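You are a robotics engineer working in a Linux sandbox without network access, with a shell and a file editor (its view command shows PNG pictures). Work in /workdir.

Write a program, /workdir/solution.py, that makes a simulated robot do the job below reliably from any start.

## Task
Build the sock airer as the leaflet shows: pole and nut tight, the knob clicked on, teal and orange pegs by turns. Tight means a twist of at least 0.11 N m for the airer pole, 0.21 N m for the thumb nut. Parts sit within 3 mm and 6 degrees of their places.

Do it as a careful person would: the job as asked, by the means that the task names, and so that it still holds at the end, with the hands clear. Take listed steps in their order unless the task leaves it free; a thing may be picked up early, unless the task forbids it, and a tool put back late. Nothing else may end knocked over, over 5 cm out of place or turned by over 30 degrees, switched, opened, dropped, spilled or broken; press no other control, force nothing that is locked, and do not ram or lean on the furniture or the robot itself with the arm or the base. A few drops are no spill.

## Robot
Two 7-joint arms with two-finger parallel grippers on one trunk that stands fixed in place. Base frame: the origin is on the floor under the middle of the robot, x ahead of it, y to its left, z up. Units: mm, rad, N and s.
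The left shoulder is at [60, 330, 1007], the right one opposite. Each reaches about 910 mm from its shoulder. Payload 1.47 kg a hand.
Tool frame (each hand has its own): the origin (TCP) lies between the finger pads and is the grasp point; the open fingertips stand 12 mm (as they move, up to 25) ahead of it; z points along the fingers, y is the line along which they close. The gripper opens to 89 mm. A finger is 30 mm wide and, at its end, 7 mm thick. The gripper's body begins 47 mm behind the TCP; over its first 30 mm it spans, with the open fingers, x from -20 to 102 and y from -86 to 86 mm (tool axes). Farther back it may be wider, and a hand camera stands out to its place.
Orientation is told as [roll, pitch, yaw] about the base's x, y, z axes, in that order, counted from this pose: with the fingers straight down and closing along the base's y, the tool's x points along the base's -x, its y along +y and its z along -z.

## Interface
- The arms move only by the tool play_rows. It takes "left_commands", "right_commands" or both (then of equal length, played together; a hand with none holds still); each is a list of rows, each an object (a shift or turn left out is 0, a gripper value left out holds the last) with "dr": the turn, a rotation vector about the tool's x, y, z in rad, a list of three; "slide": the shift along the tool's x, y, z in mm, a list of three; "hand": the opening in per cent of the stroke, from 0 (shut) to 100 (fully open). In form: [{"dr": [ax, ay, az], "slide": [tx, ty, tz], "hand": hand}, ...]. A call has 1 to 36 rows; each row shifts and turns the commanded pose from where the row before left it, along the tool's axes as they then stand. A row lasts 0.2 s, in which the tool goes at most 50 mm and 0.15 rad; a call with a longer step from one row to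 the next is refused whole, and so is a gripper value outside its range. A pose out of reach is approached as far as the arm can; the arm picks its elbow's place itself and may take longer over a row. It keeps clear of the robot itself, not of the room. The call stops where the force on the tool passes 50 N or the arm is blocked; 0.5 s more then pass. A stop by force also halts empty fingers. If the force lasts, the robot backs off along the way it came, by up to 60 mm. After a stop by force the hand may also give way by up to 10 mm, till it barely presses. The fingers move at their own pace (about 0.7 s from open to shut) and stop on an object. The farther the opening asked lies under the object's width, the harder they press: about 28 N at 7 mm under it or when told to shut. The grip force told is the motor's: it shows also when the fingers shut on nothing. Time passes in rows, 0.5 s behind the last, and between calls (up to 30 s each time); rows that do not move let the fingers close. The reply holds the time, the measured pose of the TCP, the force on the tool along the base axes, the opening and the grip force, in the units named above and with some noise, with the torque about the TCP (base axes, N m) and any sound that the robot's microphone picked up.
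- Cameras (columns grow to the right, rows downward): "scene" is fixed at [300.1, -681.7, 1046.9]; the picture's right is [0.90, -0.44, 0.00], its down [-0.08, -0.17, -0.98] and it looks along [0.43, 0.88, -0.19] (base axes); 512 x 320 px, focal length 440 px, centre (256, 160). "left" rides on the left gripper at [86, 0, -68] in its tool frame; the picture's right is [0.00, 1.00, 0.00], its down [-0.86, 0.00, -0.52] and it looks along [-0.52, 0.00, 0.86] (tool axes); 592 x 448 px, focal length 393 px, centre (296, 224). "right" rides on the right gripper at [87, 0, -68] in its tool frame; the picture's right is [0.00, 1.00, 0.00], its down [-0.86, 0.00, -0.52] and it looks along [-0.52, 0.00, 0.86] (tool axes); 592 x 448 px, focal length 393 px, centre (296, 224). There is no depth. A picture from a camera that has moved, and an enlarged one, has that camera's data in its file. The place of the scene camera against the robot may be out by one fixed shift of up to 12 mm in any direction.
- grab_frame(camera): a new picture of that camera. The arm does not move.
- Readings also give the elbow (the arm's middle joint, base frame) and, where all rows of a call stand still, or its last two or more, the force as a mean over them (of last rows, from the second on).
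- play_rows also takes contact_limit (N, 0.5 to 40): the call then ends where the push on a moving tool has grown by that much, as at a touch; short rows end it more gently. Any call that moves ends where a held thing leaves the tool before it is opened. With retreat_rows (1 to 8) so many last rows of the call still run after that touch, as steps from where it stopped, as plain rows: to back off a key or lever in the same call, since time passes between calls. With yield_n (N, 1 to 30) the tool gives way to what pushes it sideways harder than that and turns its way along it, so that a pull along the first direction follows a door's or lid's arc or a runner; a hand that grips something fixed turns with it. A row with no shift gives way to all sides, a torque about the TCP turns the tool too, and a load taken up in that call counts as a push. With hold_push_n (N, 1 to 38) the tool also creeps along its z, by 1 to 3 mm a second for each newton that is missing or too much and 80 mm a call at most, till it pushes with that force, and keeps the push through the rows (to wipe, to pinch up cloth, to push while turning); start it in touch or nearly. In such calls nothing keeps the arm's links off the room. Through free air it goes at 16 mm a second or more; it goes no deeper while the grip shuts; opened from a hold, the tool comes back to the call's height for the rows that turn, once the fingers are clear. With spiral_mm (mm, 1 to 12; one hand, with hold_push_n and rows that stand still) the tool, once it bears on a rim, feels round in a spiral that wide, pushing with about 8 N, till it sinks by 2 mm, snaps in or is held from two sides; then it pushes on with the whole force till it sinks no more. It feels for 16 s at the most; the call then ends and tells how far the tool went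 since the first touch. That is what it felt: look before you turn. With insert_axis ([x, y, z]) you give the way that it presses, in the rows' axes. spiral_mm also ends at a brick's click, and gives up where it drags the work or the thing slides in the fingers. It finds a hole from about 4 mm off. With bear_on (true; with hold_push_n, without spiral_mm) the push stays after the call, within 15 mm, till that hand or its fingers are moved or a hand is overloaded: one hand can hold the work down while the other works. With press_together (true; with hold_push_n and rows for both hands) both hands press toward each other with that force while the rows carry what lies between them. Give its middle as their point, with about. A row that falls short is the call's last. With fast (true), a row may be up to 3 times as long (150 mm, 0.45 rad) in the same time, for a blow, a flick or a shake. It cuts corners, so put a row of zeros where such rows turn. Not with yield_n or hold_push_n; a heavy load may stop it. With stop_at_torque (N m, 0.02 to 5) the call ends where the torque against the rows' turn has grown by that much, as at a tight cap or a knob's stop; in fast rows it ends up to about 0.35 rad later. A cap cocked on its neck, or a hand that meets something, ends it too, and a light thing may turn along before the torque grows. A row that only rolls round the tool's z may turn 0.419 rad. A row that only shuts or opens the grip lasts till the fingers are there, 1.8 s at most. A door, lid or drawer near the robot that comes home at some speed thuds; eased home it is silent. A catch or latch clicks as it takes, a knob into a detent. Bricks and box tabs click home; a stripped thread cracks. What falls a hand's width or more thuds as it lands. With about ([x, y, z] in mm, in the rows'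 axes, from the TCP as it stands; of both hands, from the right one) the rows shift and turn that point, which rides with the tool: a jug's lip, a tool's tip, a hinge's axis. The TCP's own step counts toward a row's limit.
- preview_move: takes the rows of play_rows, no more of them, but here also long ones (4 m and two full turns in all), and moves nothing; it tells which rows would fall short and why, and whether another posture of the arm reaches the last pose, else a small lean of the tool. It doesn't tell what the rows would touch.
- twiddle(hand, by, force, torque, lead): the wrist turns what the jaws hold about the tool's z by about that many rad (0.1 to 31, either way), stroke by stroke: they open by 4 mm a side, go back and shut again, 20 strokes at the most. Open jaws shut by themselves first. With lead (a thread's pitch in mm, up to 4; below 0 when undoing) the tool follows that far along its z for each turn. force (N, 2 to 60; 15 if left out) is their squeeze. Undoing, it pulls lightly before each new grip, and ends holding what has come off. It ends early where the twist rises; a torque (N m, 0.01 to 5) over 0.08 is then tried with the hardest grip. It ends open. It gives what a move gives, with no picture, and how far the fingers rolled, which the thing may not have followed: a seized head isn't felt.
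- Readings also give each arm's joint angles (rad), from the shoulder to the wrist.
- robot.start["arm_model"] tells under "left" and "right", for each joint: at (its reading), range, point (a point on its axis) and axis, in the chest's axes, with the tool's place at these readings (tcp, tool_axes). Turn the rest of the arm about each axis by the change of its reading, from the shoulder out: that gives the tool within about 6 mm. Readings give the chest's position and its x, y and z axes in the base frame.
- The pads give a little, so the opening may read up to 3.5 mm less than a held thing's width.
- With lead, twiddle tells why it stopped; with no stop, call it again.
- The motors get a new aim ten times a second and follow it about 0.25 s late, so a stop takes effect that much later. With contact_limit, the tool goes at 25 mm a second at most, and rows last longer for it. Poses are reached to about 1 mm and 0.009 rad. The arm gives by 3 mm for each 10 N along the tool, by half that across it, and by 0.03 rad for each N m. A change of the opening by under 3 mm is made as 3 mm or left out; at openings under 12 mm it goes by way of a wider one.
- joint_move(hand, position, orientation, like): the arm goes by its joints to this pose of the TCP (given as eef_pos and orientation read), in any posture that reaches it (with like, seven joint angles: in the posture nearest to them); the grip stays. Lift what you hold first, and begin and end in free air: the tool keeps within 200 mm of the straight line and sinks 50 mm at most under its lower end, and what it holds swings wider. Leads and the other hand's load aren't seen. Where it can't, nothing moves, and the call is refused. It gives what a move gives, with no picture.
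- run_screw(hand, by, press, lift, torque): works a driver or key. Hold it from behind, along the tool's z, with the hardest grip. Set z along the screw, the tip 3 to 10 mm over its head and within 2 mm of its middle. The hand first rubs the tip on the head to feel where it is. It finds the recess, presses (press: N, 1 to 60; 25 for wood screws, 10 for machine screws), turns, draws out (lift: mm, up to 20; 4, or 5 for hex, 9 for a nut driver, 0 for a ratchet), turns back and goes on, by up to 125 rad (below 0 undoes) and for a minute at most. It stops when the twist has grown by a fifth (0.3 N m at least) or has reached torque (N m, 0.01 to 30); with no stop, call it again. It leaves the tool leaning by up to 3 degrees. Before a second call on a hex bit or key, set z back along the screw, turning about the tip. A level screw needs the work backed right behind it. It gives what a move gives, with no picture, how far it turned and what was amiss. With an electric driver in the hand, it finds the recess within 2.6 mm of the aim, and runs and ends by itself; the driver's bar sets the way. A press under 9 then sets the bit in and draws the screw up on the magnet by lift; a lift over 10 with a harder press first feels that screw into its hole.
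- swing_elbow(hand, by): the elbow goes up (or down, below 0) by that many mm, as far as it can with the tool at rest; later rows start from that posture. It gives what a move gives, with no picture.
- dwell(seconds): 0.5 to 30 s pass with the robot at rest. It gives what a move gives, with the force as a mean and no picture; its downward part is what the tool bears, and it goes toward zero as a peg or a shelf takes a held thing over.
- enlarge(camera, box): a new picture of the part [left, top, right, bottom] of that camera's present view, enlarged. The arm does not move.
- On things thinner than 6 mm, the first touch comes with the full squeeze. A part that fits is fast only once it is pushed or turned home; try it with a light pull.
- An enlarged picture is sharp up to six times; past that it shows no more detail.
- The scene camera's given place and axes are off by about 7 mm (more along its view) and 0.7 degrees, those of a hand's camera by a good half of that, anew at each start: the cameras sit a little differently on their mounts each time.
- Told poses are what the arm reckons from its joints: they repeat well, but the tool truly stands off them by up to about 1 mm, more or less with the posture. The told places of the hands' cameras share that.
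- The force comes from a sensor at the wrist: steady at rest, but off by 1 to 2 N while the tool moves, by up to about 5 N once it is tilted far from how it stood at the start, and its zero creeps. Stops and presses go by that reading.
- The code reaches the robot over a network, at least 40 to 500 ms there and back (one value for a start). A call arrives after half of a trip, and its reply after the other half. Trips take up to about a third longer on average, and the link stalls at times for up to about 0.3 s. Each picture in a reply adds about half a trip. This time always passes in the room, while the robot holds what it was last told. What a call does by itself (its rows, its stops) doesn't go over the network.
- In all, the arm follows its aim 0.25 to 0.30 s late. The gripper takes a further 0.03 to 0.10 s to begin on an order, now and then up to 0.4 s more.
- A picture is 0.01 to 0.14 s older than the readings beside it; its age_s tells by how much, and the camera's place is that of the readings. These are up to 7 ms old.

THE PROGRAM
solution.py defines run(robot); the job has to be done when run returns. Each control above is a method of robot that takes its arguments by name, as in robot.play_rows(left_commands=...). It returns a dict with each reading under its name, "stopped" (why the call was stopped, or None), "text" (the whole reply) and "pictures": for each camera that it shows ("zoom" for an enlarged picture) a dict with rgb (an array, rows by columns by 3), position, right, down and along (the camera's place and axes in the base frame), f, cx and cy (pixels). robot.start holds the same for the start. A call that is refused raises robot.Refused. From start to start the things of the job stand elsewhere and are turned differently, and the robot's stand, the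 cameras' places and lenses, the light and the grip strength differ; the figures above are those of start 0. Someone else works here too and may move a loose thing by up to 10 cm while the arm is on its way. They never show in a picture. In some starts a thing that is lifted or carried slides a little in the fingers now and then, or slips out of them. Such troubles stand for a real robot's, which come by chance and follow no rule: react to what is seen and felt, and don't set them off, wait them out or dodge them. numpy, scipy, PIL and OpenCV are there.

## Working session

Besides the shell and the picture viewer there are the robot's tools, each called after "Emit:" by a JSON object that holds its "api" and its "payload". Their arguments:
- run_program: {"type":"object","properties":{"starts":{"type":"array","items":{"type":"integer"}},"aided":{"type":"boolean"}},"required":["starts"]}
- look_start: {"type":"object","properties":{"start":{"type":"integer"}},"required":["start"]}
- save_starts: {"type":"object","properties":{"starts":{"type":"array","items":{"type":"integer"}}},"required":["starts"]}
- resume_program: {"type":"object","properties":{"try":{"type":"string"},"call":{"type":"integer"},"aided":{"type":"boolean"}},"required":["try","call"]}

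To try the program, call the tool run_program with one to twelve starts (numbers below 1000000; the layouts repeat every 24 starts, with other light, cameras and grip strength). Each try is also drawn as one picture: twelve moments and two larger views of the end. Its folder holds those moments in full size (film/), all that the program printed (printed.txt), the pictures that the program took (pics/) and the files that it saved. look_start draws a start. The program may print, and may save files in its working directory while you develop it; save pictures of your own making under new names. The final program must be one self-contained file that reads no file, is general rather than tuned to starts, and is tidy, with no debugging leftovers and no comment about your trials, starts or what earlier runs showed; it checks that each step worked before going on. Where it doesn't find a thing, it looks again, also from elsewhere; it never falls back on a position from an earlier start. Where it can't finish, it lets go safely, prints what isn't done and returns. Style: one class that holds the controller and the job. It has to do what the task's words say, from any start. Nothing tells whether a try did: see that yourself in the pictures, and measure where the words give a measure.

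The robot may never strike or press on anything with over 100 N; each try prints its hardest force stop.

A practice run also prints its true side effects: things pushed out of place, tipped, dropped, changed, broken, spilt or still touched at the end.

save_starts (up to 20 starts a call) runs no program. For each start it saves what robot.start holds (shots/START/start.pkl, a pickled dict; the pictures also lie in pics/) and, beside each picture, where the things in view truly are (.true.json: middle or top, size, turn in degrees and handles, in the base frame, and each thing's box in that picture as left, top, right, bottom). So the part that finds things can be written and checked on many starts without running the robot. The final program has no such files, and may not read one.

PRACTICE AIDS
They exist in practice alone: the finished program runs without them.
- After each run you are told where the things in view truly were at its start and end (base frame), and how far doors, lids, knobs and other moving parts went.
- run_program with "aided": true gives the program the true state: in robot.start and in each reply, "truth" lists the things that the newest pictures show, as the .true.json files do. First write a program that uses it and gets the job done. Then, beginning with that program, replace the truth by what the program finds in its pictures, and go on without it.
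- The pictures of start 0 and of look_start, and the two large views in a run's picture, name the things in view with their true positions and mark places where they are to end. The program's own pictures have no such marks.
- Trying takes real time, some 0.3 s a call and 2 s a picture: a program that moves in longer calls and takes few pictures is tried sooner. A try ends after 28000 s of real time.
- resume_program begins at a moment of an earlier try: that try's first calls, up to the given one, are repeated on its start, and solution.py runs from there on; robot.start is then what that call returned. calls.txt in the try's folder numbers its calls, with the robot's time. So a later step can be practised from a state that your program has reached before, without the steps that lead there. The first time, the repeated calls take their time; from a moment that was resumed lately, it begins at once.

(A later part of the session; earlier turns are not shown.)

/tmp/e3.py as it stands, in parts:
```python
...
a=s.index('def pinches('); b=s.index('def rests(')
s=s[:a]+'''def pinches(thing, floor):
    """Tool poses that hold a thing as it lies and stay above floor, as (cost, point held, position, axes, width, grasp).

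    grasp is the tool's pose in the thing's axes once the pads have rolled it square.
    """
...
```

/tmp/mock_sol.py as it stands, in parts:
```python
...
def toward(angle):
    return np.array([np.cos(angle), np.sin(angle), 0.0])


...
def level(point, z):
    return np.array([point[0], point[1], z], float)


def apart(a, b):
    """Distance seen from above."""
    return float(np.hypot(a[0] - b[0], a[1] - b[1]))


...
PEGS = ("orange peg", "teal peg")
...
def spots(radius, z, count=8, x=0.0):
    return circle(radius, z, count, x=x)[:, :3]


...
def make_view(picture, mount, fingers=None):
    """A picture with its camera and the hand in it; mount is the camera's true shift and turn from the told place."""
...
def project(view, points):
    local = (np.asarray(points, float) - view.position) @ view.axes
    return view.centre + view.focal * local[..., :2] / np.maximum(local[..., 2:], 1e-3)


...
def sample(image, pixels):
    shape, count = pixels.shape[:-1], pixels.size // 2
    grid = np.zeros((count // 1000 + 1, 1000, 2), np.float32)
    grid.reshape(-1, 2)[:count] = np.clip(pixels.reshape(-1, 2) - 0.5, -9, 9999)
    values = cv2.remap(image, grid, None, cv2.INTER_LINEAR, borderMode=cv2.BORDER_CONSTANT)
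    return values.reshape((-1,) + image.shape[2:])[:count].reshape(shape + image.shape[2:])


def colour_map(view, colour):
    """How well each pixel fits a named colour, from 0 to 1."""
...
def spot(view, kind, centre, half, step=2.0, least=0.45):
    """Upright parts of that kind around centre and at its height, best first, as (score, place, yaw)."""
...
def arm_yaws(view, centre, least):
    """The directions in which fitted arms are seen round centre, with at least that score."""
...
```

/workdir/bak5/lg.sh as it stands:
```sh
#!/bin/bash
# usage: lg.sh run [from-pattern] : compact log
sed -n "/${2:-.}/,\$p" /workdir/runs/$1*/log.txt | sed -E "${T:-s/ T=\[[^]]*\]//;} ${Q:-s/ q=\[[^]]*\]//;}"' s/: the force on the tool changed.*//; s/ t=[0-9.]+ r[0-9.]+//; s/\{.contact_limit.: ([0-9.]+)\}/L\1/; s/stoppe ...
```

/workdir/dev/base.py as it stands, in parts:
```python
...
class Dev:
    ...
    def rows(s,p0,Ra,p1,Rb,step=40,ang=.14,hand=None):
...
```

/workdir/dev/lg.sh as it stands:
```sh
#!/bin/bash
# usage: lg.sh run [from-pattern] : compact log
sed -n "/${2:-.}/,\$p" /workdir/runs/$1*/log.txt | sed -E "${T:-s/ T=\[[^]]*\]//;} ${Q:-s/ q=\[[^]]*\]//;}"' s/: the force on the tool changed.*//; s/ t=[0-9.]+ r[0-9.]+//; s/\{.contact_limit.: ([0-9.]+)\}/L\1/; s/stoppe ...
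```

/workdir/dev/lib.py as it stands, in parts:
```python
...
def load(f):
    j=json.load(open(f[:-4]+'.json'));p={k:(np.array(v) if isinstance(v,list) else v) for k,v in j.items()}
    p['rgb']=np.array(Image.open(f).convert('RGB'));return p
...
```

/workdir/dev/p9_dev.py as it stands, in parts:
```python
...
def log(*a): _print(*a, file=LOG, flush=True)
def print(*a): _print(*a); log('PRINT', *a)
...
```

View /workdir/runs/032_start58/film.png

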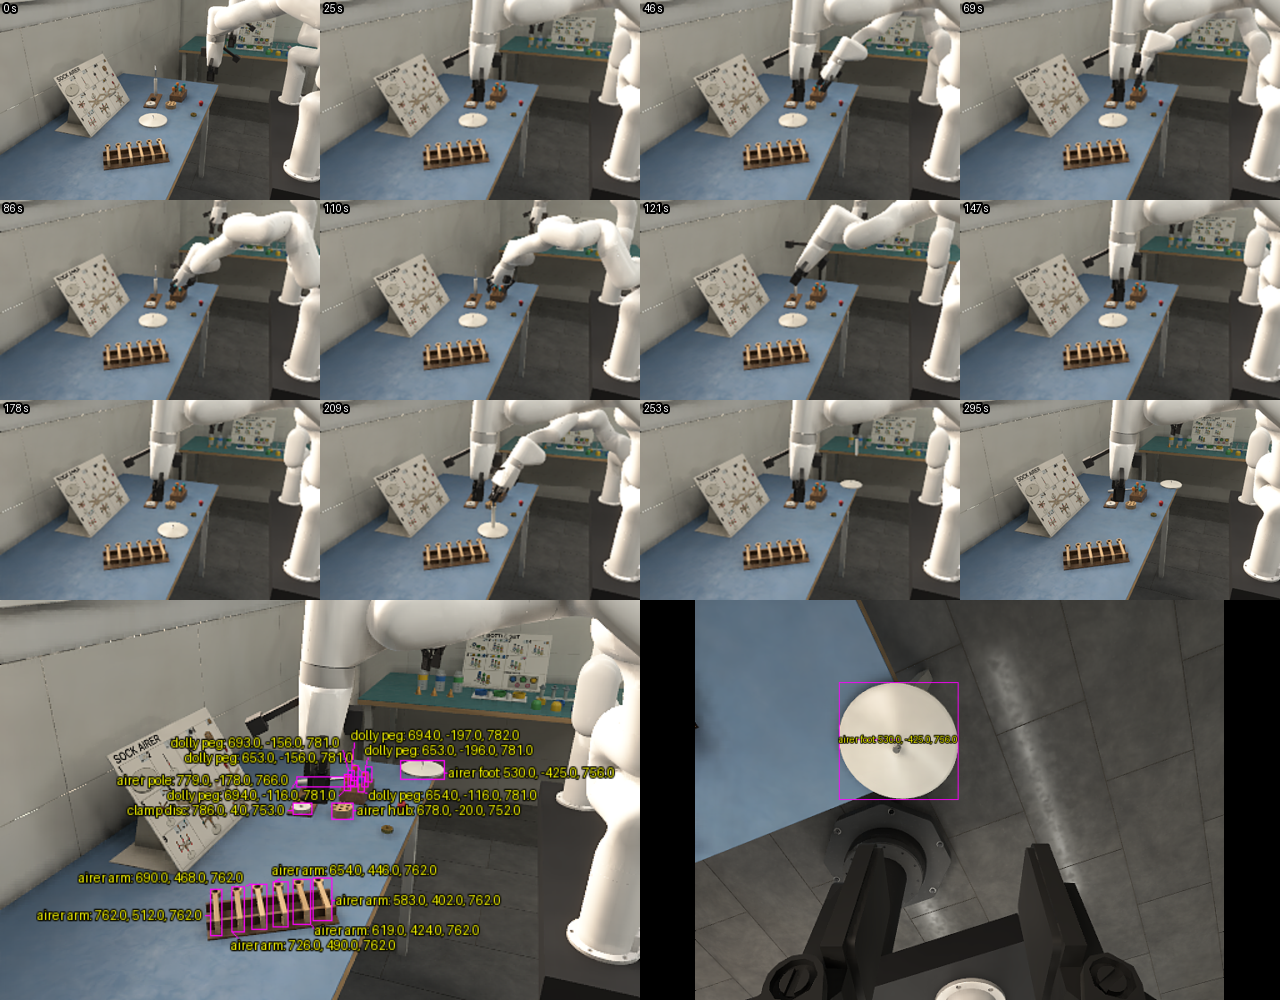

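```bash
cd /workdir && for s in 56 54; do grep -E "DROP |LOC|SEARCH|SNATCH|LAY|OVER|PRINT|TAKE.*stray|STOCK" runs/032_start$s/log.txt | sed -E 's/\[\(.*missing/missing/' | uniq | cut -c1-150 | head -36; echo; done; python3 - <<'EOF'
from PIL import Image
import glob
fs=sorted(glob.glob('/workdir/runs/032_start56/loc_*.jpg'))[:3]
ims=[Image.open(f) for f in fs]+[Image.open('/workdir/runs/032_start56/film.png').crop((0,600,1280,1000))]
W=max(i.width for i in ims); M=Image.new('RGB',(W,sum(i.height for i in ims))); y=0
for i in ims: M.paste(i,(0,y)); y+=i.height
M.save('/tmp/a.png')
EOF
```

```text
   STOCK [] missing []
DROP pole at [ 846.9  -103.4   953.05]
PRINT Setback while trying to screw on the pole: the pole slipped out of the fingers.
RECOVER 
   STOCK missing ['pole']
   SEARCH pole [array([ 854.01, -102.01,  800.  ]), array([ 852.  , -104.01,  800.  ]), array([ 854.  , -104.01,  800.  ]), array([826.  , -98.01, 800
   LOC #114 pole seek=0.37 sup=0.26/552 at [ 852.9 -110.2  788.5] tilt=108 low=728.2
   LOC #126 pole seek=0.35 sup=0.14/873 at [ 858.2 -122.9  751.9] tilt=72 low=743.6
   LOC #142 pole seek=1.84 sup=0.15/673 at [583.1 433.  766.2] tilt=94 low=748.8
   LOC #157 pole seek=1.77 sup=0.17/739 at [545.7 532.4 772.8] tilt=93 low=757.8
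   LOC #172 pole seek=1.84 sup=0.15/661 at [580.7 432.6 768.3] tilt=98 low=738.1
   LOC #184 pole seek=1.73 sup=0.20/771 at [698.7 488.2 771. ] tilt=94 low=754.1
PRINT Setback while trying to screw on the pole: no loose pole is to be seen.
RECOVER 
   STOCK missing ['pole']
   SEARCH pole [array([ 854.01, -102.01,  800.  ]), array([ 852.  , -104.01,  800.  ]), array([ 854.  , -104.01,  800.  ]), array([826.  , -98.01, 800
   LOC #221 pole seek=0.35 sup=0.21/776 at [ 856.1 -120.   750.3] tilt=67 low=742.2
   LOC #239 pole seek=0.35 sup=0.14/867 at [ 858.4 -120.9  750.5] tilt=71 low=742.1
   LOC #256 pole seek=1.70 sup=0.17/787 at [583.3 436.6 770.7] tilt=91 low=759.5
   LOC #271 pole seek=1.78 sup=0.17/780 at [583.8 435.6 768.9] tilt=90 low=759.3
   LOC #283 pole seek=1.73 sup=0.21/764 at [698.7 488.2 770.6] tilt=94 low=753.3
   LOC #298 pole seek=1.82 sup=0.19/777 at [584.2 435.5 767.9] tilt=89 low=758.9
PRINT Setback while trying to screw on the pole: no loose pole is to be seen.
RECOVER 
   STOCK missing ['pole']
   SEARCH pole [array([ 854.01, -102.01,  800.  ]), array([ 854.  , -104.01,  800.  ]), array([ 854.  , -104.01,  800.  ]), array([ 836.  , -100.01,  
   LOC #335 pole seek=0.35 sup=0.15/842 at [ 854.4 -117.6  760.2] tilt=79 low=751.4
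   LOC #347 pole seek=0.35 sup=0.16/874 at [ 856.7 -116.2  756.4] tilt=77 low=747.8
   LOC #363 pole seek=1.86 sup=0.12/670 at [582.8 433.8 767.4] tilt=91 low=756.8
   LOC #378 pole seek=1.76 sup=0.13/629 at [581.8 438.2 768.6] tilt=97 low=742.3
   LOC #393 pole seek=1.73 sup=0.21/781 at [698.7 488.3 770.9] tilt=94 low=753.0
   LOC #408 pole seek=1.80 sup=0.13/704 at [550.4 531.2 754.6] tilt=81 low=745.7
PRINT Setback while trying to screw on the pole: no loose pole is to be seen.
PRINT FAILED screw on the pole
PRINT real 715 cpu 137

   STOCK [] missing []
DROP pole at [650.63  23.32 962.  ]
PRINT Setback while trying to screw on the pole: the pole slipped out of the fingers.
RECOVER 
   STOCK [] missing ['pole', 'knob']
   SEARCH pole []
   LOC #117 pole seek=3.78 sup=0.78/797 at [633.4  35.2 749.1] tilt=90 low=739.7
   SEARCH knob []
   SNATCH pole [633.38  35.2  749.54]
   SNATCH -> True
   OVER? pole
   OVER -> True
DROP arm at [619.98 501.05 962.36]
PRINT Setback while trying to fit the arms: the arm slipped out of the fingers.
RECOVER 
   STOCK [] missing ['arm', 'knob']
   STOCK missing ['arm', 'knob']
   SEARCH arm [array([656.36, 384.41, 768.39]), array([654.36, 378.41, 768.39])]
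   LOC #280 arm seek=2.84 sup=0.97/572 at [646.3 325.3 744.9] tilt=90 low=739.6
   SEARCH knob []
   SNATCH arm [646.33 325.32 745.24]
   SNATCH -> True
   OVER? arm
   OVER -> False
   LAY arm
   LOC #308 arm seek=2.57 sup=0.96/513 at [542.1 -42.3 744.6] tilt=89 low=739.4
   SNATCH arm [542.1  -42.34 745.24]
   SNATCH -> True
   OVER? arm
   OVER -> True
PRINT Setback while trying to click on the knob: no loose knob is to be seen.
RECOVER 
   STOCK [] missing ['knob']
   SEARCH knob []
PRINT Setback while trying to click on the knob: no loose knob is to be seen.
RECOVER 
```

View /tmp/a.png

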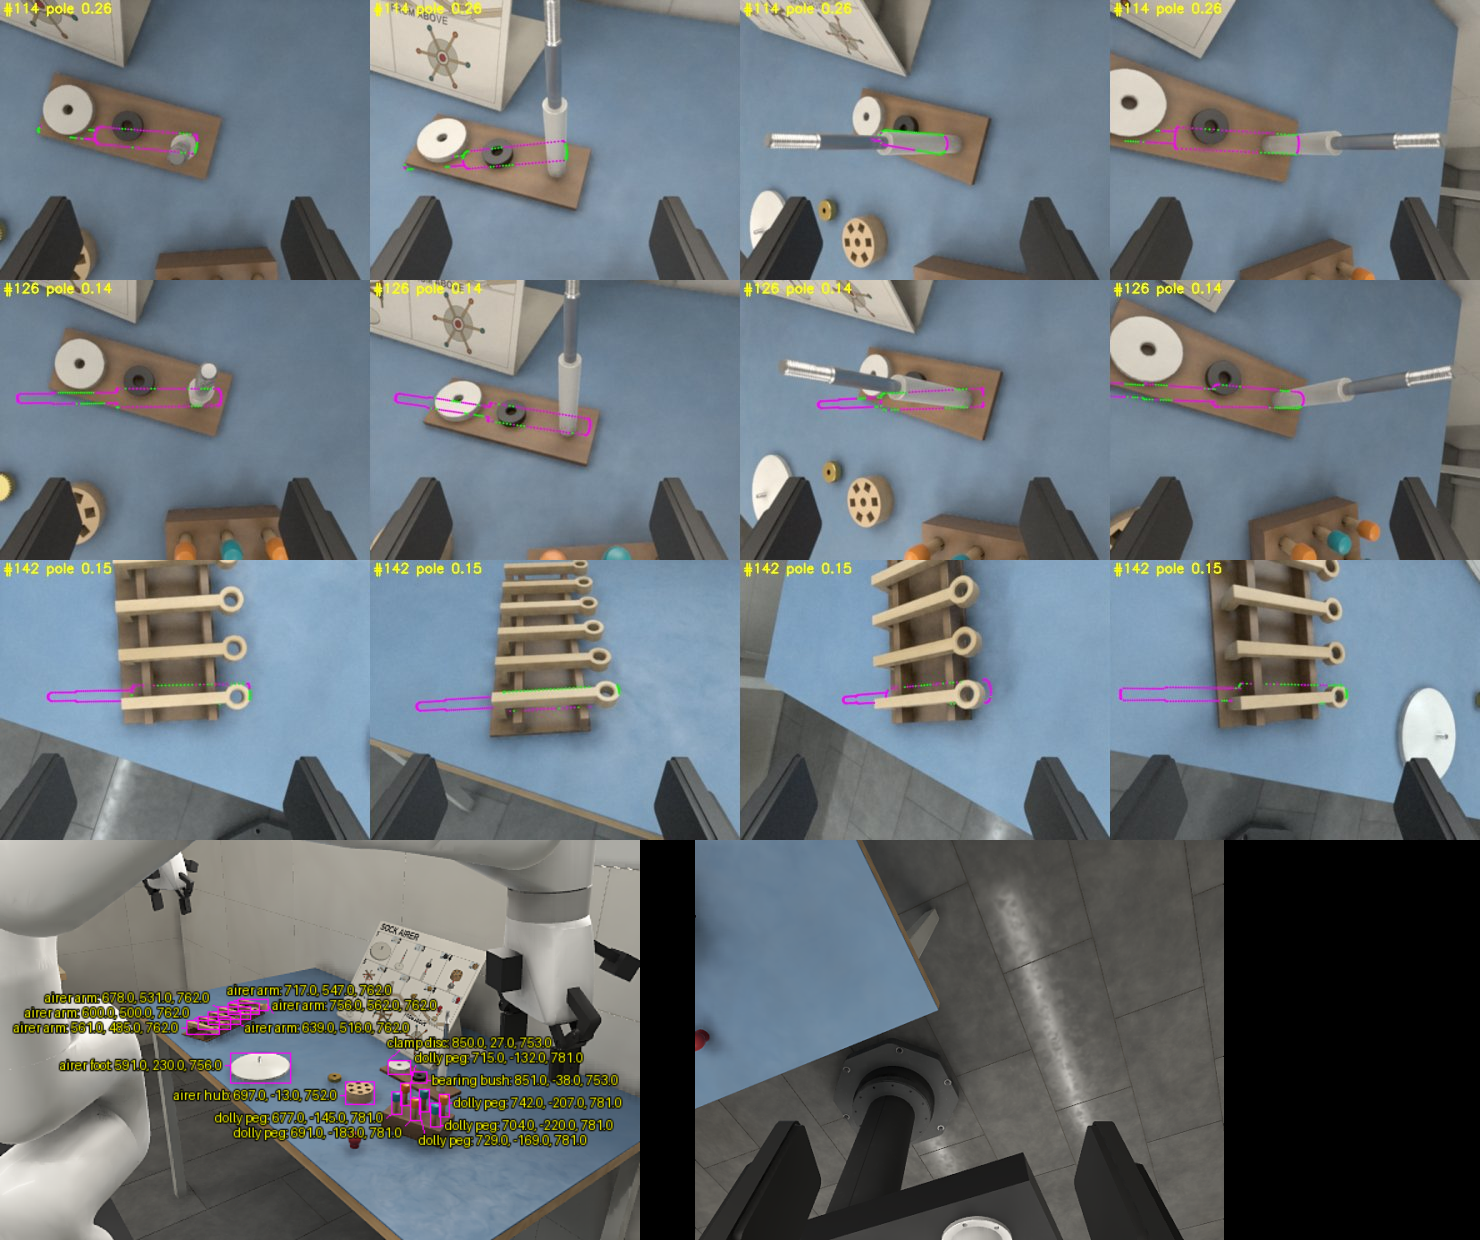

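```bash
cd /workdir && cat > dev/ev.sh <<'EOF'
#!/bin/bash
grep -E "DROP |LOC|SEARCH|SNATCH|LAY|OVER|PRINT|TAKE.*stray|STOCK|BUG|leant" runs/$1*/log.txt | sed -E 's/STOCK.*missing/STOCK missing/; s/array//g; s/ +/ /g; s/Setback while trying to //' | uniq | grep -v "missing \[\]" | cut -c1-${W:-130}
EOF
chmod +x dev/ev.sh; dev/ev.sh 032_start55; echo; dev/ev.sh 032_start60; grep INSPECT runs/032_start60/log.txt | cut -c1-260
```

```text
DROP hub at [608.1 179.6 959.81]
PRINT fit the hub: the hub slipped out of the fingers.
RECOVER 
 STOCK missing ['hub']
 SEARCH hub []
 LOC #183 hub seek=2.18 sup=0.25/401 at [ 786.1 -109.4 766.9] tilt=168 low=737.5
 LOC #199 hub seek=3.28 sup=1.00/1032 at [610.2 179.4 872.9] tilt=0 low=872.7
DROP arm at [642.6 151. 943.7]
PRINT fit the arms: the arm slipped out of the fingers.
RECOVER 
 STOCK missing ['arm']
 SEARCH arm []
 LOC #290 arm seek=1.34 sup=0.49/377 at [646.9 -95.6 767.6] tilt=89 low=762.2
 LOC #305 arm seek=1.35 sup=0.50/444 at [ 678.9 -198.6 768.9] tilt=89 low=763.2
 LOC #321 arm seek=0.05 sup=0.30/421 at [554.5 -46.3 743.4] tilt=85 low=738.2
 LOC #333 arm seek=0.82 sup=0.63/381 at [ 678.9 -198.5 768.8] tilt=88 low=758.6
 SNATCH arm [ 678.89 -198.52 768.76]
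 SNATCH -> False
 SNATCH arm [ 678.89 -198.52 768.76]
 SNATCH -> False
 SNATCH arm [ 678.89 -198.52 768.76]
 SNATCH -> False
 SNATCH arm [ 678.89 -198.52 768.76]
 SNATCH -> False
PRINT fit the arms: no hand can get at the part.
RECOVER 
 STOCK missing ['arm']
 SEARCH arm [([672.99, 103.95, 768.39]), ([676.99, 103.95, 768.39]), ([674.42, 114.19, 768.39]), ([680.42, 116.19, 768.39]), ([714
 LOC #426 arm seek=1.59 sup=0.51/530 at [705.1 82.7 772.3] tilt=172 low=741.8
 LOC #442 arm seek=1.22 sup=0.73/437 at [710.7 74.9 775.1] tilt=173 low=744.5
 SNATCH arm [710.7 74.85 775.09]
 SNATCH -> True
 OVER? arm
 OVER -> False
 LAY arm
 LOC #469 arm seek=1.67 sup=0.88/555 at [ 593.9 -263.3 770.1] tilt=179 low=740.0
 SNATCH arm [ 593.91 -263.34 770.07]
 SNATCH -> True
 OVER? arm
 OVER -> True
DROP orange peg at [ 696.3 -177.3 890.38]
PRINT fit the pegs: the orange peg slipped out of the fingers.
RECOVER 
 STOCK missing ['orange peg']
 SEARCH orange peg [([ 699.91, -175.98, 809.82]), ([ 701.95, -174.08, 809.82]), ([ 701.93, -177.94, 809.82]), ([ 701.91, -177.97, 
 LOC #636 orange peg seek=0.65 sup=0.91/405 at [ 700.8 -174.8 742.4] tilt=1 low=742.4
 TAKE right orange peg stray [ 700.83 -174.78 742.44] 0.55
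PRINT fit the pegs: the orange peg slipped out of the fingers.
RECOVER 
 STOCK missing ['orange peg']
 SEARCH orange peg [([536.04, 58.08, 809.82]), ([542.09, 29.98, 809.82]), ([530.07, 27.94, 809.82])]
 LOC #684 orange peg seek=0.00 sup=0.17/325 at [588.1 121.7 843.2] tilt=175 low=769.2
 LOC #699 orange peg seek=-0.39 sup=0.27/402 at [524.9 45.3 837.7] tilt=177 low=763.9
 LOC #714 orange peg seek=2.57 sup=0.93/635 at [564.8 -6.5 745. ] tilt=86 low=739.7
 SNATCH orange peg [564.81 -6.46 745.46]
PRINT fit the pegs: the fingers met something at the orange peg.
RECOVER 
 STOCK missing ['orange peg']
 SEARCH orange peg [([536.04, 58.08, 809.82]), ([542.09, 29.98, 809.82]), ([530.07, 27.94, 809.82])]
 LOC #757 orange peg seek=-0.00 sup=0.14/327 at [545.5 126.7 851.1] tilt=152 low=782.7
 LOC #772 orange peg seek=-0.13 sup=0.25/406 at [519.9 41.6 838.9] tilt=177 low=765.0
 LOC #787 orange peg seek=2.58 sup=0.91/638 at [564.9 -6.3 744.4] tilt=86 low=739.1
 SNATCH orange peg [564.86 -6.26 745.43]
PRINT fit the pegs: the fingers met something at the orange peg.
PRINT FAILED fit the pegs
PRINT real 1882 cpu 192

DROP arm at [736.13 491.15 962.36]
PRINT fit the arms: the arm slipped out of the fingers.
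RECOVER 
 STOCK missing ['arm']
 SEARCH arm [([641.83, 445.24, 768.39]), ([641.69, 449.91, 768.39]), ([484.8 , 179.54, 768.39]), ([702.97, 133.29, 768.39]), ([511
 LOC #297 arm seek=1.88 sup=0.91/565 at [627.6 481.2 804.4] tilt=160 low=740.1
 SNATCH arm [627.6 481.19 804.28]
 SNATCH -> True
 OVER? arm
 OVER -> False
 LAY arm
 LOC #326 arm seek=1.64 sup=0.95/553 at [ 550.1 -210.8 770.3] tilt=179 low=739.6
 SNATCH arm [ 550.12 -210.79 770.67]
 SNATCH -> True
 OVER? arm
 OVER -> True
PRINT fit the pegs: no loose orange peg is to be seen.
RECOVER 
PRINT fit the pegs: the orange peg isn't where it was.
RECOVER 
PRINT fit the pegs: the orange peg isn't where it was.
RECOVER 
 STOCK missing ['orange peg']
 SEARCH orange peg [([642.03, 367.91, 809.82])]
 LOC #634 orange peg seek=-0.88 sup=0.16/271 at [638.5 293.1 916.4] tilt=167 low=842.9
 LOC #650 orange peg seek=0.79 sup=0.30/491 at [ 701. -235.1 772.1] tilt=86 low=766.9
 LOC #665 orange peg seek=0.77 sup=0.71/119 at [ 707.4 -185.1 774.7] tilt=117 low=735.2
 SNATCH orange peg [ 707.41 -185.14 779.64]
PRINT fit the pegs: the fingers missed the orange peg.
PRINT FAILED fit the pegs
PRINT real 1557 cpu 74
   INSPECT [609.96 188.32 740.  ] [('arm', 78), ('arm', 138), ('arm', -162), ('arm', -102), ('arm', -42)]
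   INSPECT [609.51 188.14 740.  ] [('arm', 18), ('arm', 77), ('arm', 138), ('arm', -162), ('arm', -103), ('arm', -42)]
   INSPECT [609.7  188.57 740.  ] [('arm', 18), ('arm', 78), ('arm', 138), ('arm', -162), ('arm', -102), ('arm', -42)]
   INSPECT [609.93 188.31 740.  ] [('arm', 18), ('teal peg', 18), ('arm', 77), ('orange peg', 78), ('arm', 138), ('teal peg', 138), ('arm', -162), ('arm', -103), ('teal peg', -102), ('arm', -42), ('orange peg', -42)]
   INSPECT [609.93 188.31 740.  ] [('arm', 18), ('teal peg', 18), ('arm', 77), ('orange peg', 78), ('arm', 138), ('teal peg', 138), ('arm', -162), ('arm', -103), ('teal peg', -102), ('arm', -42), ('orange peg', -42)]
   INSPECT [609.93 188.31 740.  ] [('arm', 18), ('teal peg', 18), ('arm', 78), ('orange peg', 78), ('arm', 138), ('teal peg', 138), ('arm', -162), ('arm', -102), ('teal peg', -102), ('arm', -42), ('orange peg', -42)]
   INSPECT [609.93 188.31 740.  ] [('arm', 18), ('teal peg', 18), ('arm', 78), ('orange peg', 78), ('arm', 138), ('teal peg', 138), ('arm', -162), ('arm', -102), ('teal peg', -102), ('arm', -42), ('orange peg', -42)]
```

```bash
cd /workdir && grep -n -B3 "INSPECT" runs/032_start60/log.txt | sed -n '13,16p' | cut -c1-150; ls runs/032_start60/pics | grep -v json | tail -50 | tr '\n' ' '
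```

```text
402-#415 t=1213.8 r2.1 play_14 l p=[571.7, 198.3, 1087.0] F=[0.8, -0.1, 0.2] T=[0.05, 0.12, 0.02] w=89.0 q=[0.2 -0.2 0.1 2.1 0.0 0.7 -0.0]   
403:   INSPECT [609.7  188.57 740.  ] [('arm', 18), ('arm', 78), ('arm', 138), ('arm', -162), ('arm', -102), ('arm', -42)]
--
550-CHECK step 9 call 561
502_zoom.png 516_zoom.png 525_zoom.png 526_zoom.png 535_zoom.png 543_zoom.png 544_zoom.png 556_zoom.png 564_zoom.png 565_zoom.png 578_zoom.png 587_zoom.png 588_zoom.png 598_zoom.png 606_zoom.png 607_zoom.png 619_left.png 622_left.png 624_left.png 626_left.png 629_right.png 631_right.png 634_zoom.png 639_left.png 641_left.png 643_left.png 646_right.png 649_right.png 652_zoom.png 657_left.png 659_left.png 661_left.png 664_right.png 666_right.png 668_right.png 670_right.png 673_left.png 675_left.png 678_zoom.png 681_zoom.png 688_zoom.png 691_zoom.png 695_zoom.png 698_zoom.png 701_zoom.png 707_zoom.png 710_zoom.png 713_zoom.png 716_zoom.png 723_zoom.png 
```

```bash
cd /workdir && python3 - <<'EOF'
from PIL import Image
ims=[Image.open(f'/workdir/runs/032_start60/pics/{n}.png') for n in ('619_left',)]+[Image.open('/workdir/runs/032_start60/loc_0665_peg.jpg').crop((0,0,740,280))]
M=Image.new('RGB',(592+740,448)); M.paste(ims[0],(0,0)); M.paste(ims[1],(592,0)); M.save('/tmp/a.png')
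EOF
```

```text
(no output)
```

View /tmp/a.png

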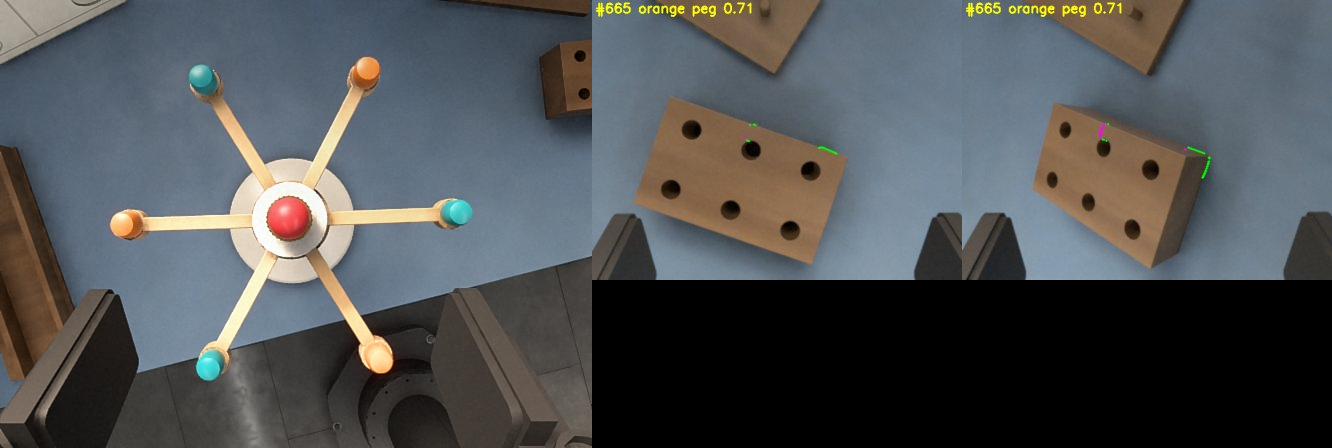

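```bash
cd /workdir && cat > dev/stack.py <<'EOF'
import sys,glob
from PIL import Image
ims=[Image.open(glob.glob(f'/workdir/runs/{sys.argv[1]}*/*_{int(n):04d}_*.jpg')[0]) for n in sys.argv[2:]]
W=max(1184,max(i.width for i in ims)); rows=[];x=W
for i in ims:
    if x+i.width>W: rows.append([]); x=0
    rows[-1].append((x,i)); x+=i.width
M=Image.new('RGB',(W,sum(max(i.height for _,i in r) for r in rows))); y=0
for r in rows:
    for x,i in r: M.paste(i,(x,y))
    y+=max(i.height for _,i in r)
M.save('/tmp/a.png')
EOF
python3 dev/stack.py 032_start55 333 426 442 714; dev/lg.sh 032_start55 'TAKE right orange peg stray' | head -24;  dev/lg.sh 032_start55 'LOC #714' | head -12
```

```text
 TAKE right orange peg stray [ 700.83 -174.78 742.44] 0.55
#637 play_14 r p=[697.9, -177.3, 907.3] F=[0.3, 0.9, 1.6] w=88.8 
 FIT #638 orange peg sup=1.00 at [ 700.03 -176.38 742.44] d=[-0.8 -1.6 0. ] turn=[0. 0. 0.] z=[0. 0.]
#639 play_1 r p=[697.9, -177.3, 907.4] F=[0.3, 0.9, 1.4] w=27.6 
#640 play_5 r p=[696.1, -178.4, 853.7] F=[-0.1, 0.7, 1.3] w=27.6 
#641 play_3 r p=[697.8, -177.7, 853.9] F=[0.0, 1.0, 1.2] w=27.6 
#642 play_3 r p=[696.8, -178.5, 854.0] F=[0.3, 1.0, 1.2] w=27.6 
#643 play_8 r p=[696.6, -178.5, 832.3] F=[0.4, 0.9, 1.3] w=27.6 L5.0 
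#644 play_1 r p=[696.6, -178.5, 832.3] F=[0.3, 1.0, 1.4] w=17.6 
#645 play_8 r p=[696.7, -178.5, 877.3] F=[0.2, 0.9, 1.0] w=17.6 held=[ 700.13 -176.38 787.44] 
#646 play_25 r p=[557.9, -3.8, 1009.3] F=[-0.2, 1.0, 1.7] w=0.0 heard: thud stop 18: the held thing left the tool; the commanded pose is now the measured one
PRINT Setback while trying to fit the pegs: the orange peg slipped out of the fingers.
RECOVER 
#647 play_1 r p=[557.8, -3.9, 1009.1] F=[0.0, 1.0, 1.2] w=9.9 
#648 play_5 r p=[558.1, -3.7, 1050.3] F=[0.2, 1.0, 1.0] w=9.9 
#649 play_21 r p=[539.8, -499.9, 1079.8] F=[0.4, 1.2, 1.3] w=9.9 
#650 play_16 l p=[571.9, 187.7, 1087.6] F=[-0.2, -0.9, -0.8] w=88.8 
 INSPECT [609.68 177.79 740. ] [('arm', 19), ('arm', 79), ('arm', 139), ('arm', -161), ('arm', -101), ('arm', -41)]
#652 play_8 l p=[581.8, 140.9, 1047.2] F=[-0.4, -1.0, -0.7] w=88.8 
#654 play_12 l p=[601.0, 380.1, 1056.7] F=[-0.3, -1.0, -0.7] w=88.8 
#656 play_13 l p=[540.2, 559.7, 1079.9] F=[-0.6, -1.0, -0.6] w=88.8 
#657 play_18 r p=[618.2, -57.2, 1054.5] F=[0.0, 0.9, 1.6] w=88.8 
#659 play_11 r p=[689.7, -170.9, 979.8] F=[0.2, 1.1, 1.5] w=88.8 
 STOCK [('orange peg', array([536., 58., 810.])), ('orange peg', array([542., 30., 810.]))] [('teal', 688, -136), ('oran', 676, -100), ('teal', 638, -110), ('oran', 650, -150), ('teal', 662, -188)] mi
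 LOC #714 orange peg seek=2.57 sup=0.93/635 at [564.8 -6.5 745. ] tilt=86 low=739.7
 SNATCH orange peg [564.81 -6.46 745.46]
#715 play_26 l p=[522.7, -3.9, 860.9] F=[-0.5, -1.0, -0.8] w=20.9 
#716 play_7 l p=[539.7, 9.6, 782.9] F=[-0.9, -1.0, -0.8] w=20.9 
#717 play_3 l p=[538.7, 8.8, 784.2] F=[-0.7, -0.9, -0.8] w=20.9 
#718 play_7 l p=[542.6, 11.3, 768.1] F=[-0.5, -0.9, -0.3] w=20.9 L5.0 stop 7
#719 play_3 l p=[533.9, 4.4, 806.6] F=[-0.8, -0.7, -0.9] w=20.9 
PRINT Setback while trying to fit the pegs: the fingers met something at the orange peg.
RECOVER 
#720 play_1 l p=[534.1, 4.2, 806.9] F=[-1.0, -0.9, -1.1] w=30.8 
#721 play_25 l p=[534.6, 3.8, 1049.3] F=[-0.7, -0.9, -0.9] w=30.8 
#722 play_21 l p=[541.8, 559.5, 1082.1] F=[-0.9, -1.1, -0.6] w=30.8 
```

View /tmp/a.png

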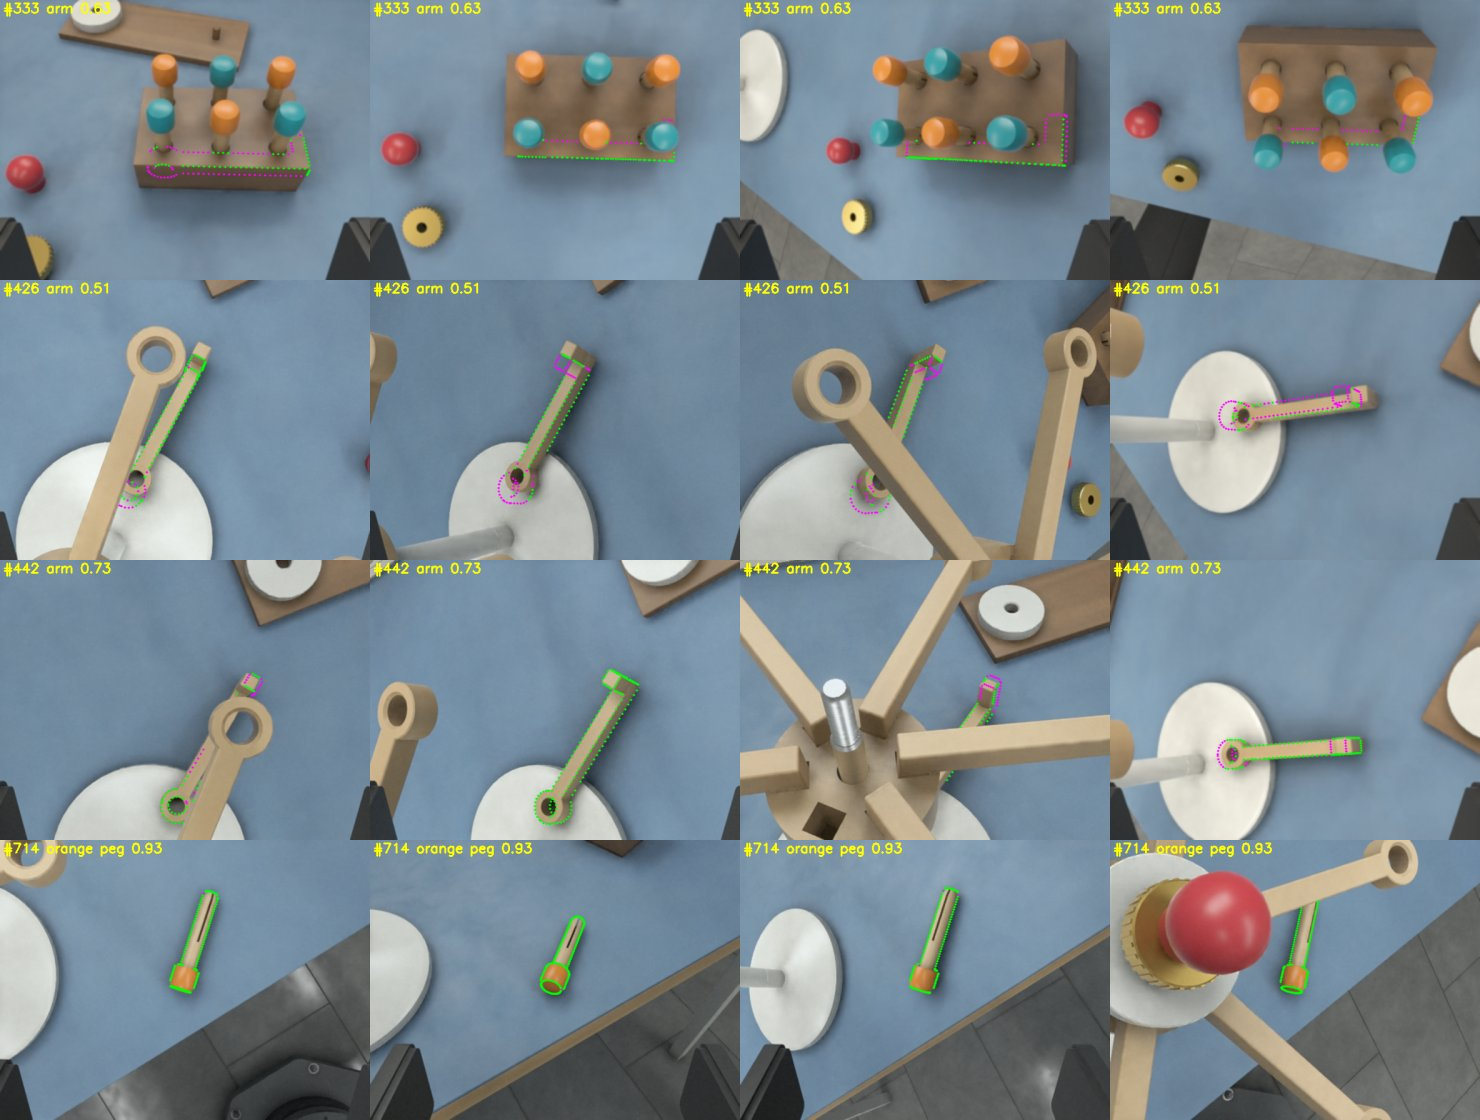

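```bash
cd /workdir && dev/ev.sh 032_start61 | head -40; dev/lg.sh 032_start61 'STEP fit the hub' | sed -n '9,48p' | cut -c1-150
```

```text
 STOCK missing ['teal peg']
 STOCK missing ['teal peg']
DROP bush at [ 823.3 -118.4 974.08]
PRINT fit the bush: the bush slipped out of the fingers.
RECOVER 
 STOCK missing ['bush', 'teal peg']
 STOCK missing ['bush']
 SEARCH bush [([ 828., -118., 753.]), ([ 828., -120., 753.]), ([ 828., -120., 753.]), ([ 830., -120., 753.]), ([ 830., -120., 753.
 LOC #163 bush seek=1.08 sup=0.98/473 at [ 829.4 -118.5 757.7] tilt=180 low=747.6
 TAKE right bush stray [ 829.4 -118.48 747.67] 0.75
PRINT fit the hub: the hub doesn't go home.
RECOVER 
DROP arm at [557.73 231.89 992.36]
PRINT fit the arms: the arm slipped out of the fingers.
RECOVER 
 STOCK missing ['arm', 'teal peg']
 STOCK missing ['arm']
 SEARCH arm [([746.79, 225.1 , 768.39]), ([682.24, 208.44, 768.39]), ([634.31, 335.81, 768.39])]
 LOC #335 arm seek=-1.41 sup=0.06/315 at [679.1 152.3 784.2] tilt=87 low=741.8
 LOC #350 arm seek=0.00 sup=0.04/290 at [638.5 226. 776.6] tilt=170 low=741.0
 LOC #365 arm seek=-0.41 sup=0.13/379 at [541.1 365.9 795.8] tilt=39 low=743.9
 LOC #380 arm seek=2.57 sup=0.96/488 at [582.2 198.8 760.9] tilt=94 low=740.0
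 SNATCH arm [582.18 198.78 760.88]
 SNATCH -> True
 OVER? arm
 OVER -> False
 LAY arm
 LOC #408 arm seek=2.51 sup=0.84/540 at [620.7 20.4 744.9] tilt=90 low=739.5
 SNATCH arm [620.69 20.37 745.42]
 SNATCH -> True
 OVER? arm
 OVER -> True
PRINT fit the arms: the arm doesn't go home.
RECOVER 
DROP disc at [605.69 180.21 977.09]
PRINT fit the disc: the disc slipped out of the fingers.
RECOVER 
 STOCK missing ['disc', 'teal peg']
 STOCK missing ['disc']
 SEARCH disc []
#188 play_5 r p=[619.8, 19.1, 797.8] F=[-0.2, -0.5, 0.3] w=58.1 held=[621.61 20.03 766.9 ] 
#189 play_19 r p=[562.2, 160.8, 985.5] F=[0.2, -0.5, 0.4] w=58.1 held=[564.01 161.41 954.59] 
 FIT #191 hub sup=0.98 at [563.68 161.68 954.99] d=[-0.44 0.37 0.4 ] turn=[-0.11 3.34 0.86] z=[7.33 1.03]
 FIT #192 pole sup=0.92 at [608.87 181.45 758. ] d=[ 0.1 -0.03 0. ] turn=[0. 0. 0.] z=[0. 0.]
#193 play_3 r p=[606.5, 181.2, 985.5] F=[0.3, 0.1, 0.8] w=58.1 held=[608.08 182.24 955.01] 
#194 play_3 r p=[608.3, 180.0, 977.8] F=[0.1, -0.4, 0.2] w=58.1 held=[609.9 181. 947.31] 
#195 play_3 r p=[606.9, 179.5, 977.3] F=[0.2, -0.5, 0.4] w=58.1 held=[608.44 180.5 946.8 ] 
#196 play_3 r p=[607.4, 181.1, 977.1] F=[-0.2, -0.7, 0.3] w=58.1 held=[608.99 182.12 946.61] 
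#197 play_3 r p=[607.4, 181.1, 977.1] F=[-0.4, -0.5, 0.2] w=58.1 held=[608.99 182.12 946.61] 
#198 play_32 r p=[607.5, 180.8, 930.3] F=[0.1, -0.5, 0.3] w=58.1 held=[609.04 181.8 899.8 ] L6.0 
#199 play_19 r p=[607.4, 180.5, 909.0] F=[-0.1, -0.6, 1.5] w=58.1 held=[608.94 181.5 878.5 ] L6.0 stop 19
#200 play_1 r p=[607.6, 180.6, 910.7] F=[-0.2, -0.5, 0.1] w=58.1 held=[609.14 181.6 880.2 ] 
#201 play_1 r p=[607.6, 180.7, 911.1] F=[-0.3, -0.4, 0.0] w=58.1 held=[609.2 181.7 880.61] 
#202 play_7 r p=[607.7, 180.7, 909.1] F=[-0.1, -0.3, 1.6] w=58.1 held=[609.24 181.7 878.6 ] L6.0 stop 7
#203 play_1 r p=[607.6, 180.4, 910.7] F=[0.3, -0.5, 0.1] w=58.1 held=[609.14 181.4 880.2 ] 
#204 play_1 r p=[607.2, 180.3, 911.0] F=[2.6, -0.7, 0.2] w=58.1 held=[608.79 181.32 880.51] 
#205 play_7 r p=[607.2, 181.2, 909.0] F=[1.0, -1.3, 0.9] w=58.1 held=[608.75 182.17 878.5 ] L6.0 stop 7
#206 play_1 r p=[607.1, 180.9, 909.2] F=[3.7, 1.4, -1.3] w=58.1 held=[608.65 181.87 878.7 ] 
#207 play_1 r p=[607.1, 180.2, 910.4] F=[3.5, 2.0, -1.2] w=58.1 held=[608.68 181.24 879.91] 
#208 play_6 r p=[606.9, 180.0, 909.1] F=[0.7, 0.1, 1.2] w=58.1 held=[608.58 181.2 878.62] L6.0 stop 6
#209 play_1 r p=[606.8, 179.8, 909.2] F=[3.2, 3.5, -1.4] w=58.1 held=[608.48 181. 878.72] 
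#210 play_1 r p=[607.8, 180.4, 910.9] F=[0.1, 0.1, 0.3] w=58.1 held=[609.47 181.54 880.41] 
#211 play_7 r p=[607.9, 180.7, 909.1] F=[-0.2, 0.3, 1.5] w=58.1 held=[609.36 181.8 878.6 ] L6.0 stop 7
#212 play_1 r p=[608.0, 180.8, 910.6] F=[-0.3, -0.1, 0.6] w=58.1 held=[609.45 181.9 880.1 ] 
#213 play_1 r p=[607.2, 180.3, 910.7] F=[2.7, 1.4, -0.4] w=58.1 held=[608.74 181.44 880.21] 
#214 play_7 r p=[607.1, 180.3, 908.9] F=[3.2, 1.5, 1.3] w=58.1 held=[608.61 181.43 878.41] L6.0 stop 7
PRINT Setback while trying to fit the hub: the hub doesn't go home.
RECOVER 
#215 play_15 r p=[605.9, 180.4, 1050.5] F=[0.2, -0.5, -0.2] w=58.1 held=[ 607.33 181.49 1020. ] 
#216 play_34 r p=[540.1, -500.4, 1081.9] F=[0.5, -0.6, 0.1] w=58.1 held=[ 528.37 -495.17 1054.18] 
#217 play_20 l p=[570.8, 190.9, 1086.5] F=[-2.3, 0.5, 0.3] w=88.8 held=[ 528.32 -495.19 1054.15] 
 INSPECT [608.87 181.45 740. ] []
#219 play_20 l p=[539.7, 560.2, 1080.3] F=[-0.8, 0.0, 0.1] w=88.8 held=[ 528.32 -495.19 1054.15] 
#220 play_34 r p=[562.0, 159.3, 993.8] F=[0.3, -0.4, -0.3] w=58.1 held=[563.67 160.15 963.3 ] 
#221 play_3 r p=[561.4, 158.9, 982.2] F=[0.3, -0.5, 0.2] w=58.1 held=[563.07 159.75 951.7 ] 
 FIT #223 hub sup=0.96 at [562.79 160.33 946.54] d=[-0.38 0.58 -5.07] turn=[ 14.39 -14.27 5.03] z=[-16.78 -8.84]
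 FIT #224 pole sup=0.97 at [608.81 181.88 758. ] d=[-0.06 0.43 0. ] turn=[0. 0. 0.] z=[0. 0.]
#225 play_3 r p=[608.1, 182.0, 983.3] F=[0.0, 0.2, 0.2] w=58.1 held=[608.84 182.84 947.7 ] 
#226 play_3 r p=[608.7, 180.7, 983.1] F=[0.2, -0.1, 0.0] w=58.1 held=[609.51 181.57 947.5 ] 
#227 play_3 r p=[608.0, 180.2, 982.1] F=[-0.1, -0.3, 0.1] w=58.1 held=[608.74 181.04 946.5 ] 
```

```bash
cd /workdir && cat > /tmp/t4.py <<'EOF'
exec(open('/workdir/dev/lib.py').read())
rows=[];ims=[]
for d in sorted(glob.glob('/workdir/runs/02[78]*')+glob.glob('/workdir/runs/032*')):
    cks=sorted(glob.glob(d+'/ck_*.pkl'),key=lambda f:float(os.path.basename(f).split('_')[1]))
    if not cks: continue
    st=pickle.load(open(cks[-1],'rb'))[1]; foot=[t for t in st['things'] if t.kind=='foot' and t.state=='fitted']
    if not foot: continue
    site=foot[0].place; seen=0
    for f in sorted(glob.glob(d+'/pics/*_left.json'),key=lambda f:-int(os.path.basename(f).split('_')[0])):
        j=json.load(open(f)); p=np.array(j['position'])
        if abs(p[2]-1190)<20 and apart(p,site)<25 and seen<2:
            v=make_view(load(f[:-5]+'.png'),st['mount']['left']); ys=arm_yaws(v,level(site,879),.4)
            if len(ys)<6: continue
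            seen+=1; out=[]
            for y in ys:
                eye=level(site+115*toward(y),903)
                px=project(v,eye+np.vstack([spots(3,0),[[0,0,0]]])); c=sample(v.image,px).mean(0); bar=sample(v.image,project(v,level(site,909)+np.outer([70,80,90],toward(y)))).mean(0)
                L=np.log(c+6); B=np.log(bar+6)
                old=[k[0] for k in PEGS if spot(v,k,level(eye,852),6,least=.3)]
                out.append((''.join(old) or '-',L[0]-L[2]-(B[0]-B[2]),L[0]-B[0],sample(colour_map(v,'orange'),px).mean(),sample(colour_map(v,'teal'),px).mean()))
            rows+=[(d[-8:],)+o for o in out]
for k in ('o','t','-'):
    a=np.array([r[2:] for r in rows if r[1]==k]); print(k,len(a),'min',a.min(0),'max',a.max(0))
print([(r[0],np.round(r[2:],2)) for r in rows if r[1]=='-' and (r[2]>-.1 or r[4]>.1 or r[5]>.1)])
EOF
python3 /tmp/t4.py; dev/ev.sh 032_start61 | sed -n '40,52p'
```

```text
o 40 min [ 0.226 -0.364  0.502  0.   ] max [1.109 0.112 1.    0.   ]
t 42 min [-1.573 -1.635  0.     0.802] max [-0.938 -1.121  0.     1.   ]
- 122 min [-0.835 -1.388  0.     0.   ] max [0.126 0.03  0.029 0.   ]
[('_start24', array([ 0.09, -0.87,  0.01,  0.  ], dtype=float32)), ('_start24', array([ 0.08, -0.86,  0.01,  0.  ], dtype=float32)), ('_start25', array([ 0.06, -0.96,  0.  ,  0.  ], dtype=float32)), ('_start33', array([ 0.02, -0.6 ,  0.  ,  0.  ], dtype=float32)), ('_start34', array([ 0.13, -0.83,  0.  ,  0.  ], dtype=float32)), ('_start34', array([-0.02, -1.34,  0.  ,  0.  ], dtype=float32)), ('_start37', array([ 0.01, -1.39,  0.  ,  0.  ], dtype=float32)), ('_start60', array([-0.07,  0.03,  0.01,  0.  ], dtype=float32)), ('_start60', array([-0.08,  0.02,  0.03,  0.  ], dtype=float32))]
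 SEARCH disc []
 LOC #567 disc seek=1.90 sup=0.28/476 at [905.3 66.8 766.3] tilt=113 low=738.8
 LOC #580 disc seek=0.70 sup=0.48/632 at [891.1 298.7 764.2] tilt=82 low=738.6
 LOC #594 disc seek=1.99 sup=0.27/478 at [905.4 67. 767.8] tilt=113 low=740.4
 LOC #608 disc seek=1.96 sup=0.23/486 at [910.1 59.1 765.4] tilt=121 low=738.4
 LOC #625 disc seek=1.98 sup=0.26/479 at [905.3 66.5 766.7] tilt=113 low=739.2
 LOC #638 disc seek=1.32 sup=0.41/471 at [882.5 285.5 767.6] tilt=97 low=740.7
PRINT fit the disc: no loose disc is to be seen.
RECOVER 
 STOCK missing ['disc', 'teal peg']
 STOCK missing ['disc']
 SEARCH disc []
 LOC #675 disc seek=1.99 sup=0.24/487 at [908.8 65.3 765.8] tilt=121 low=738.8
```

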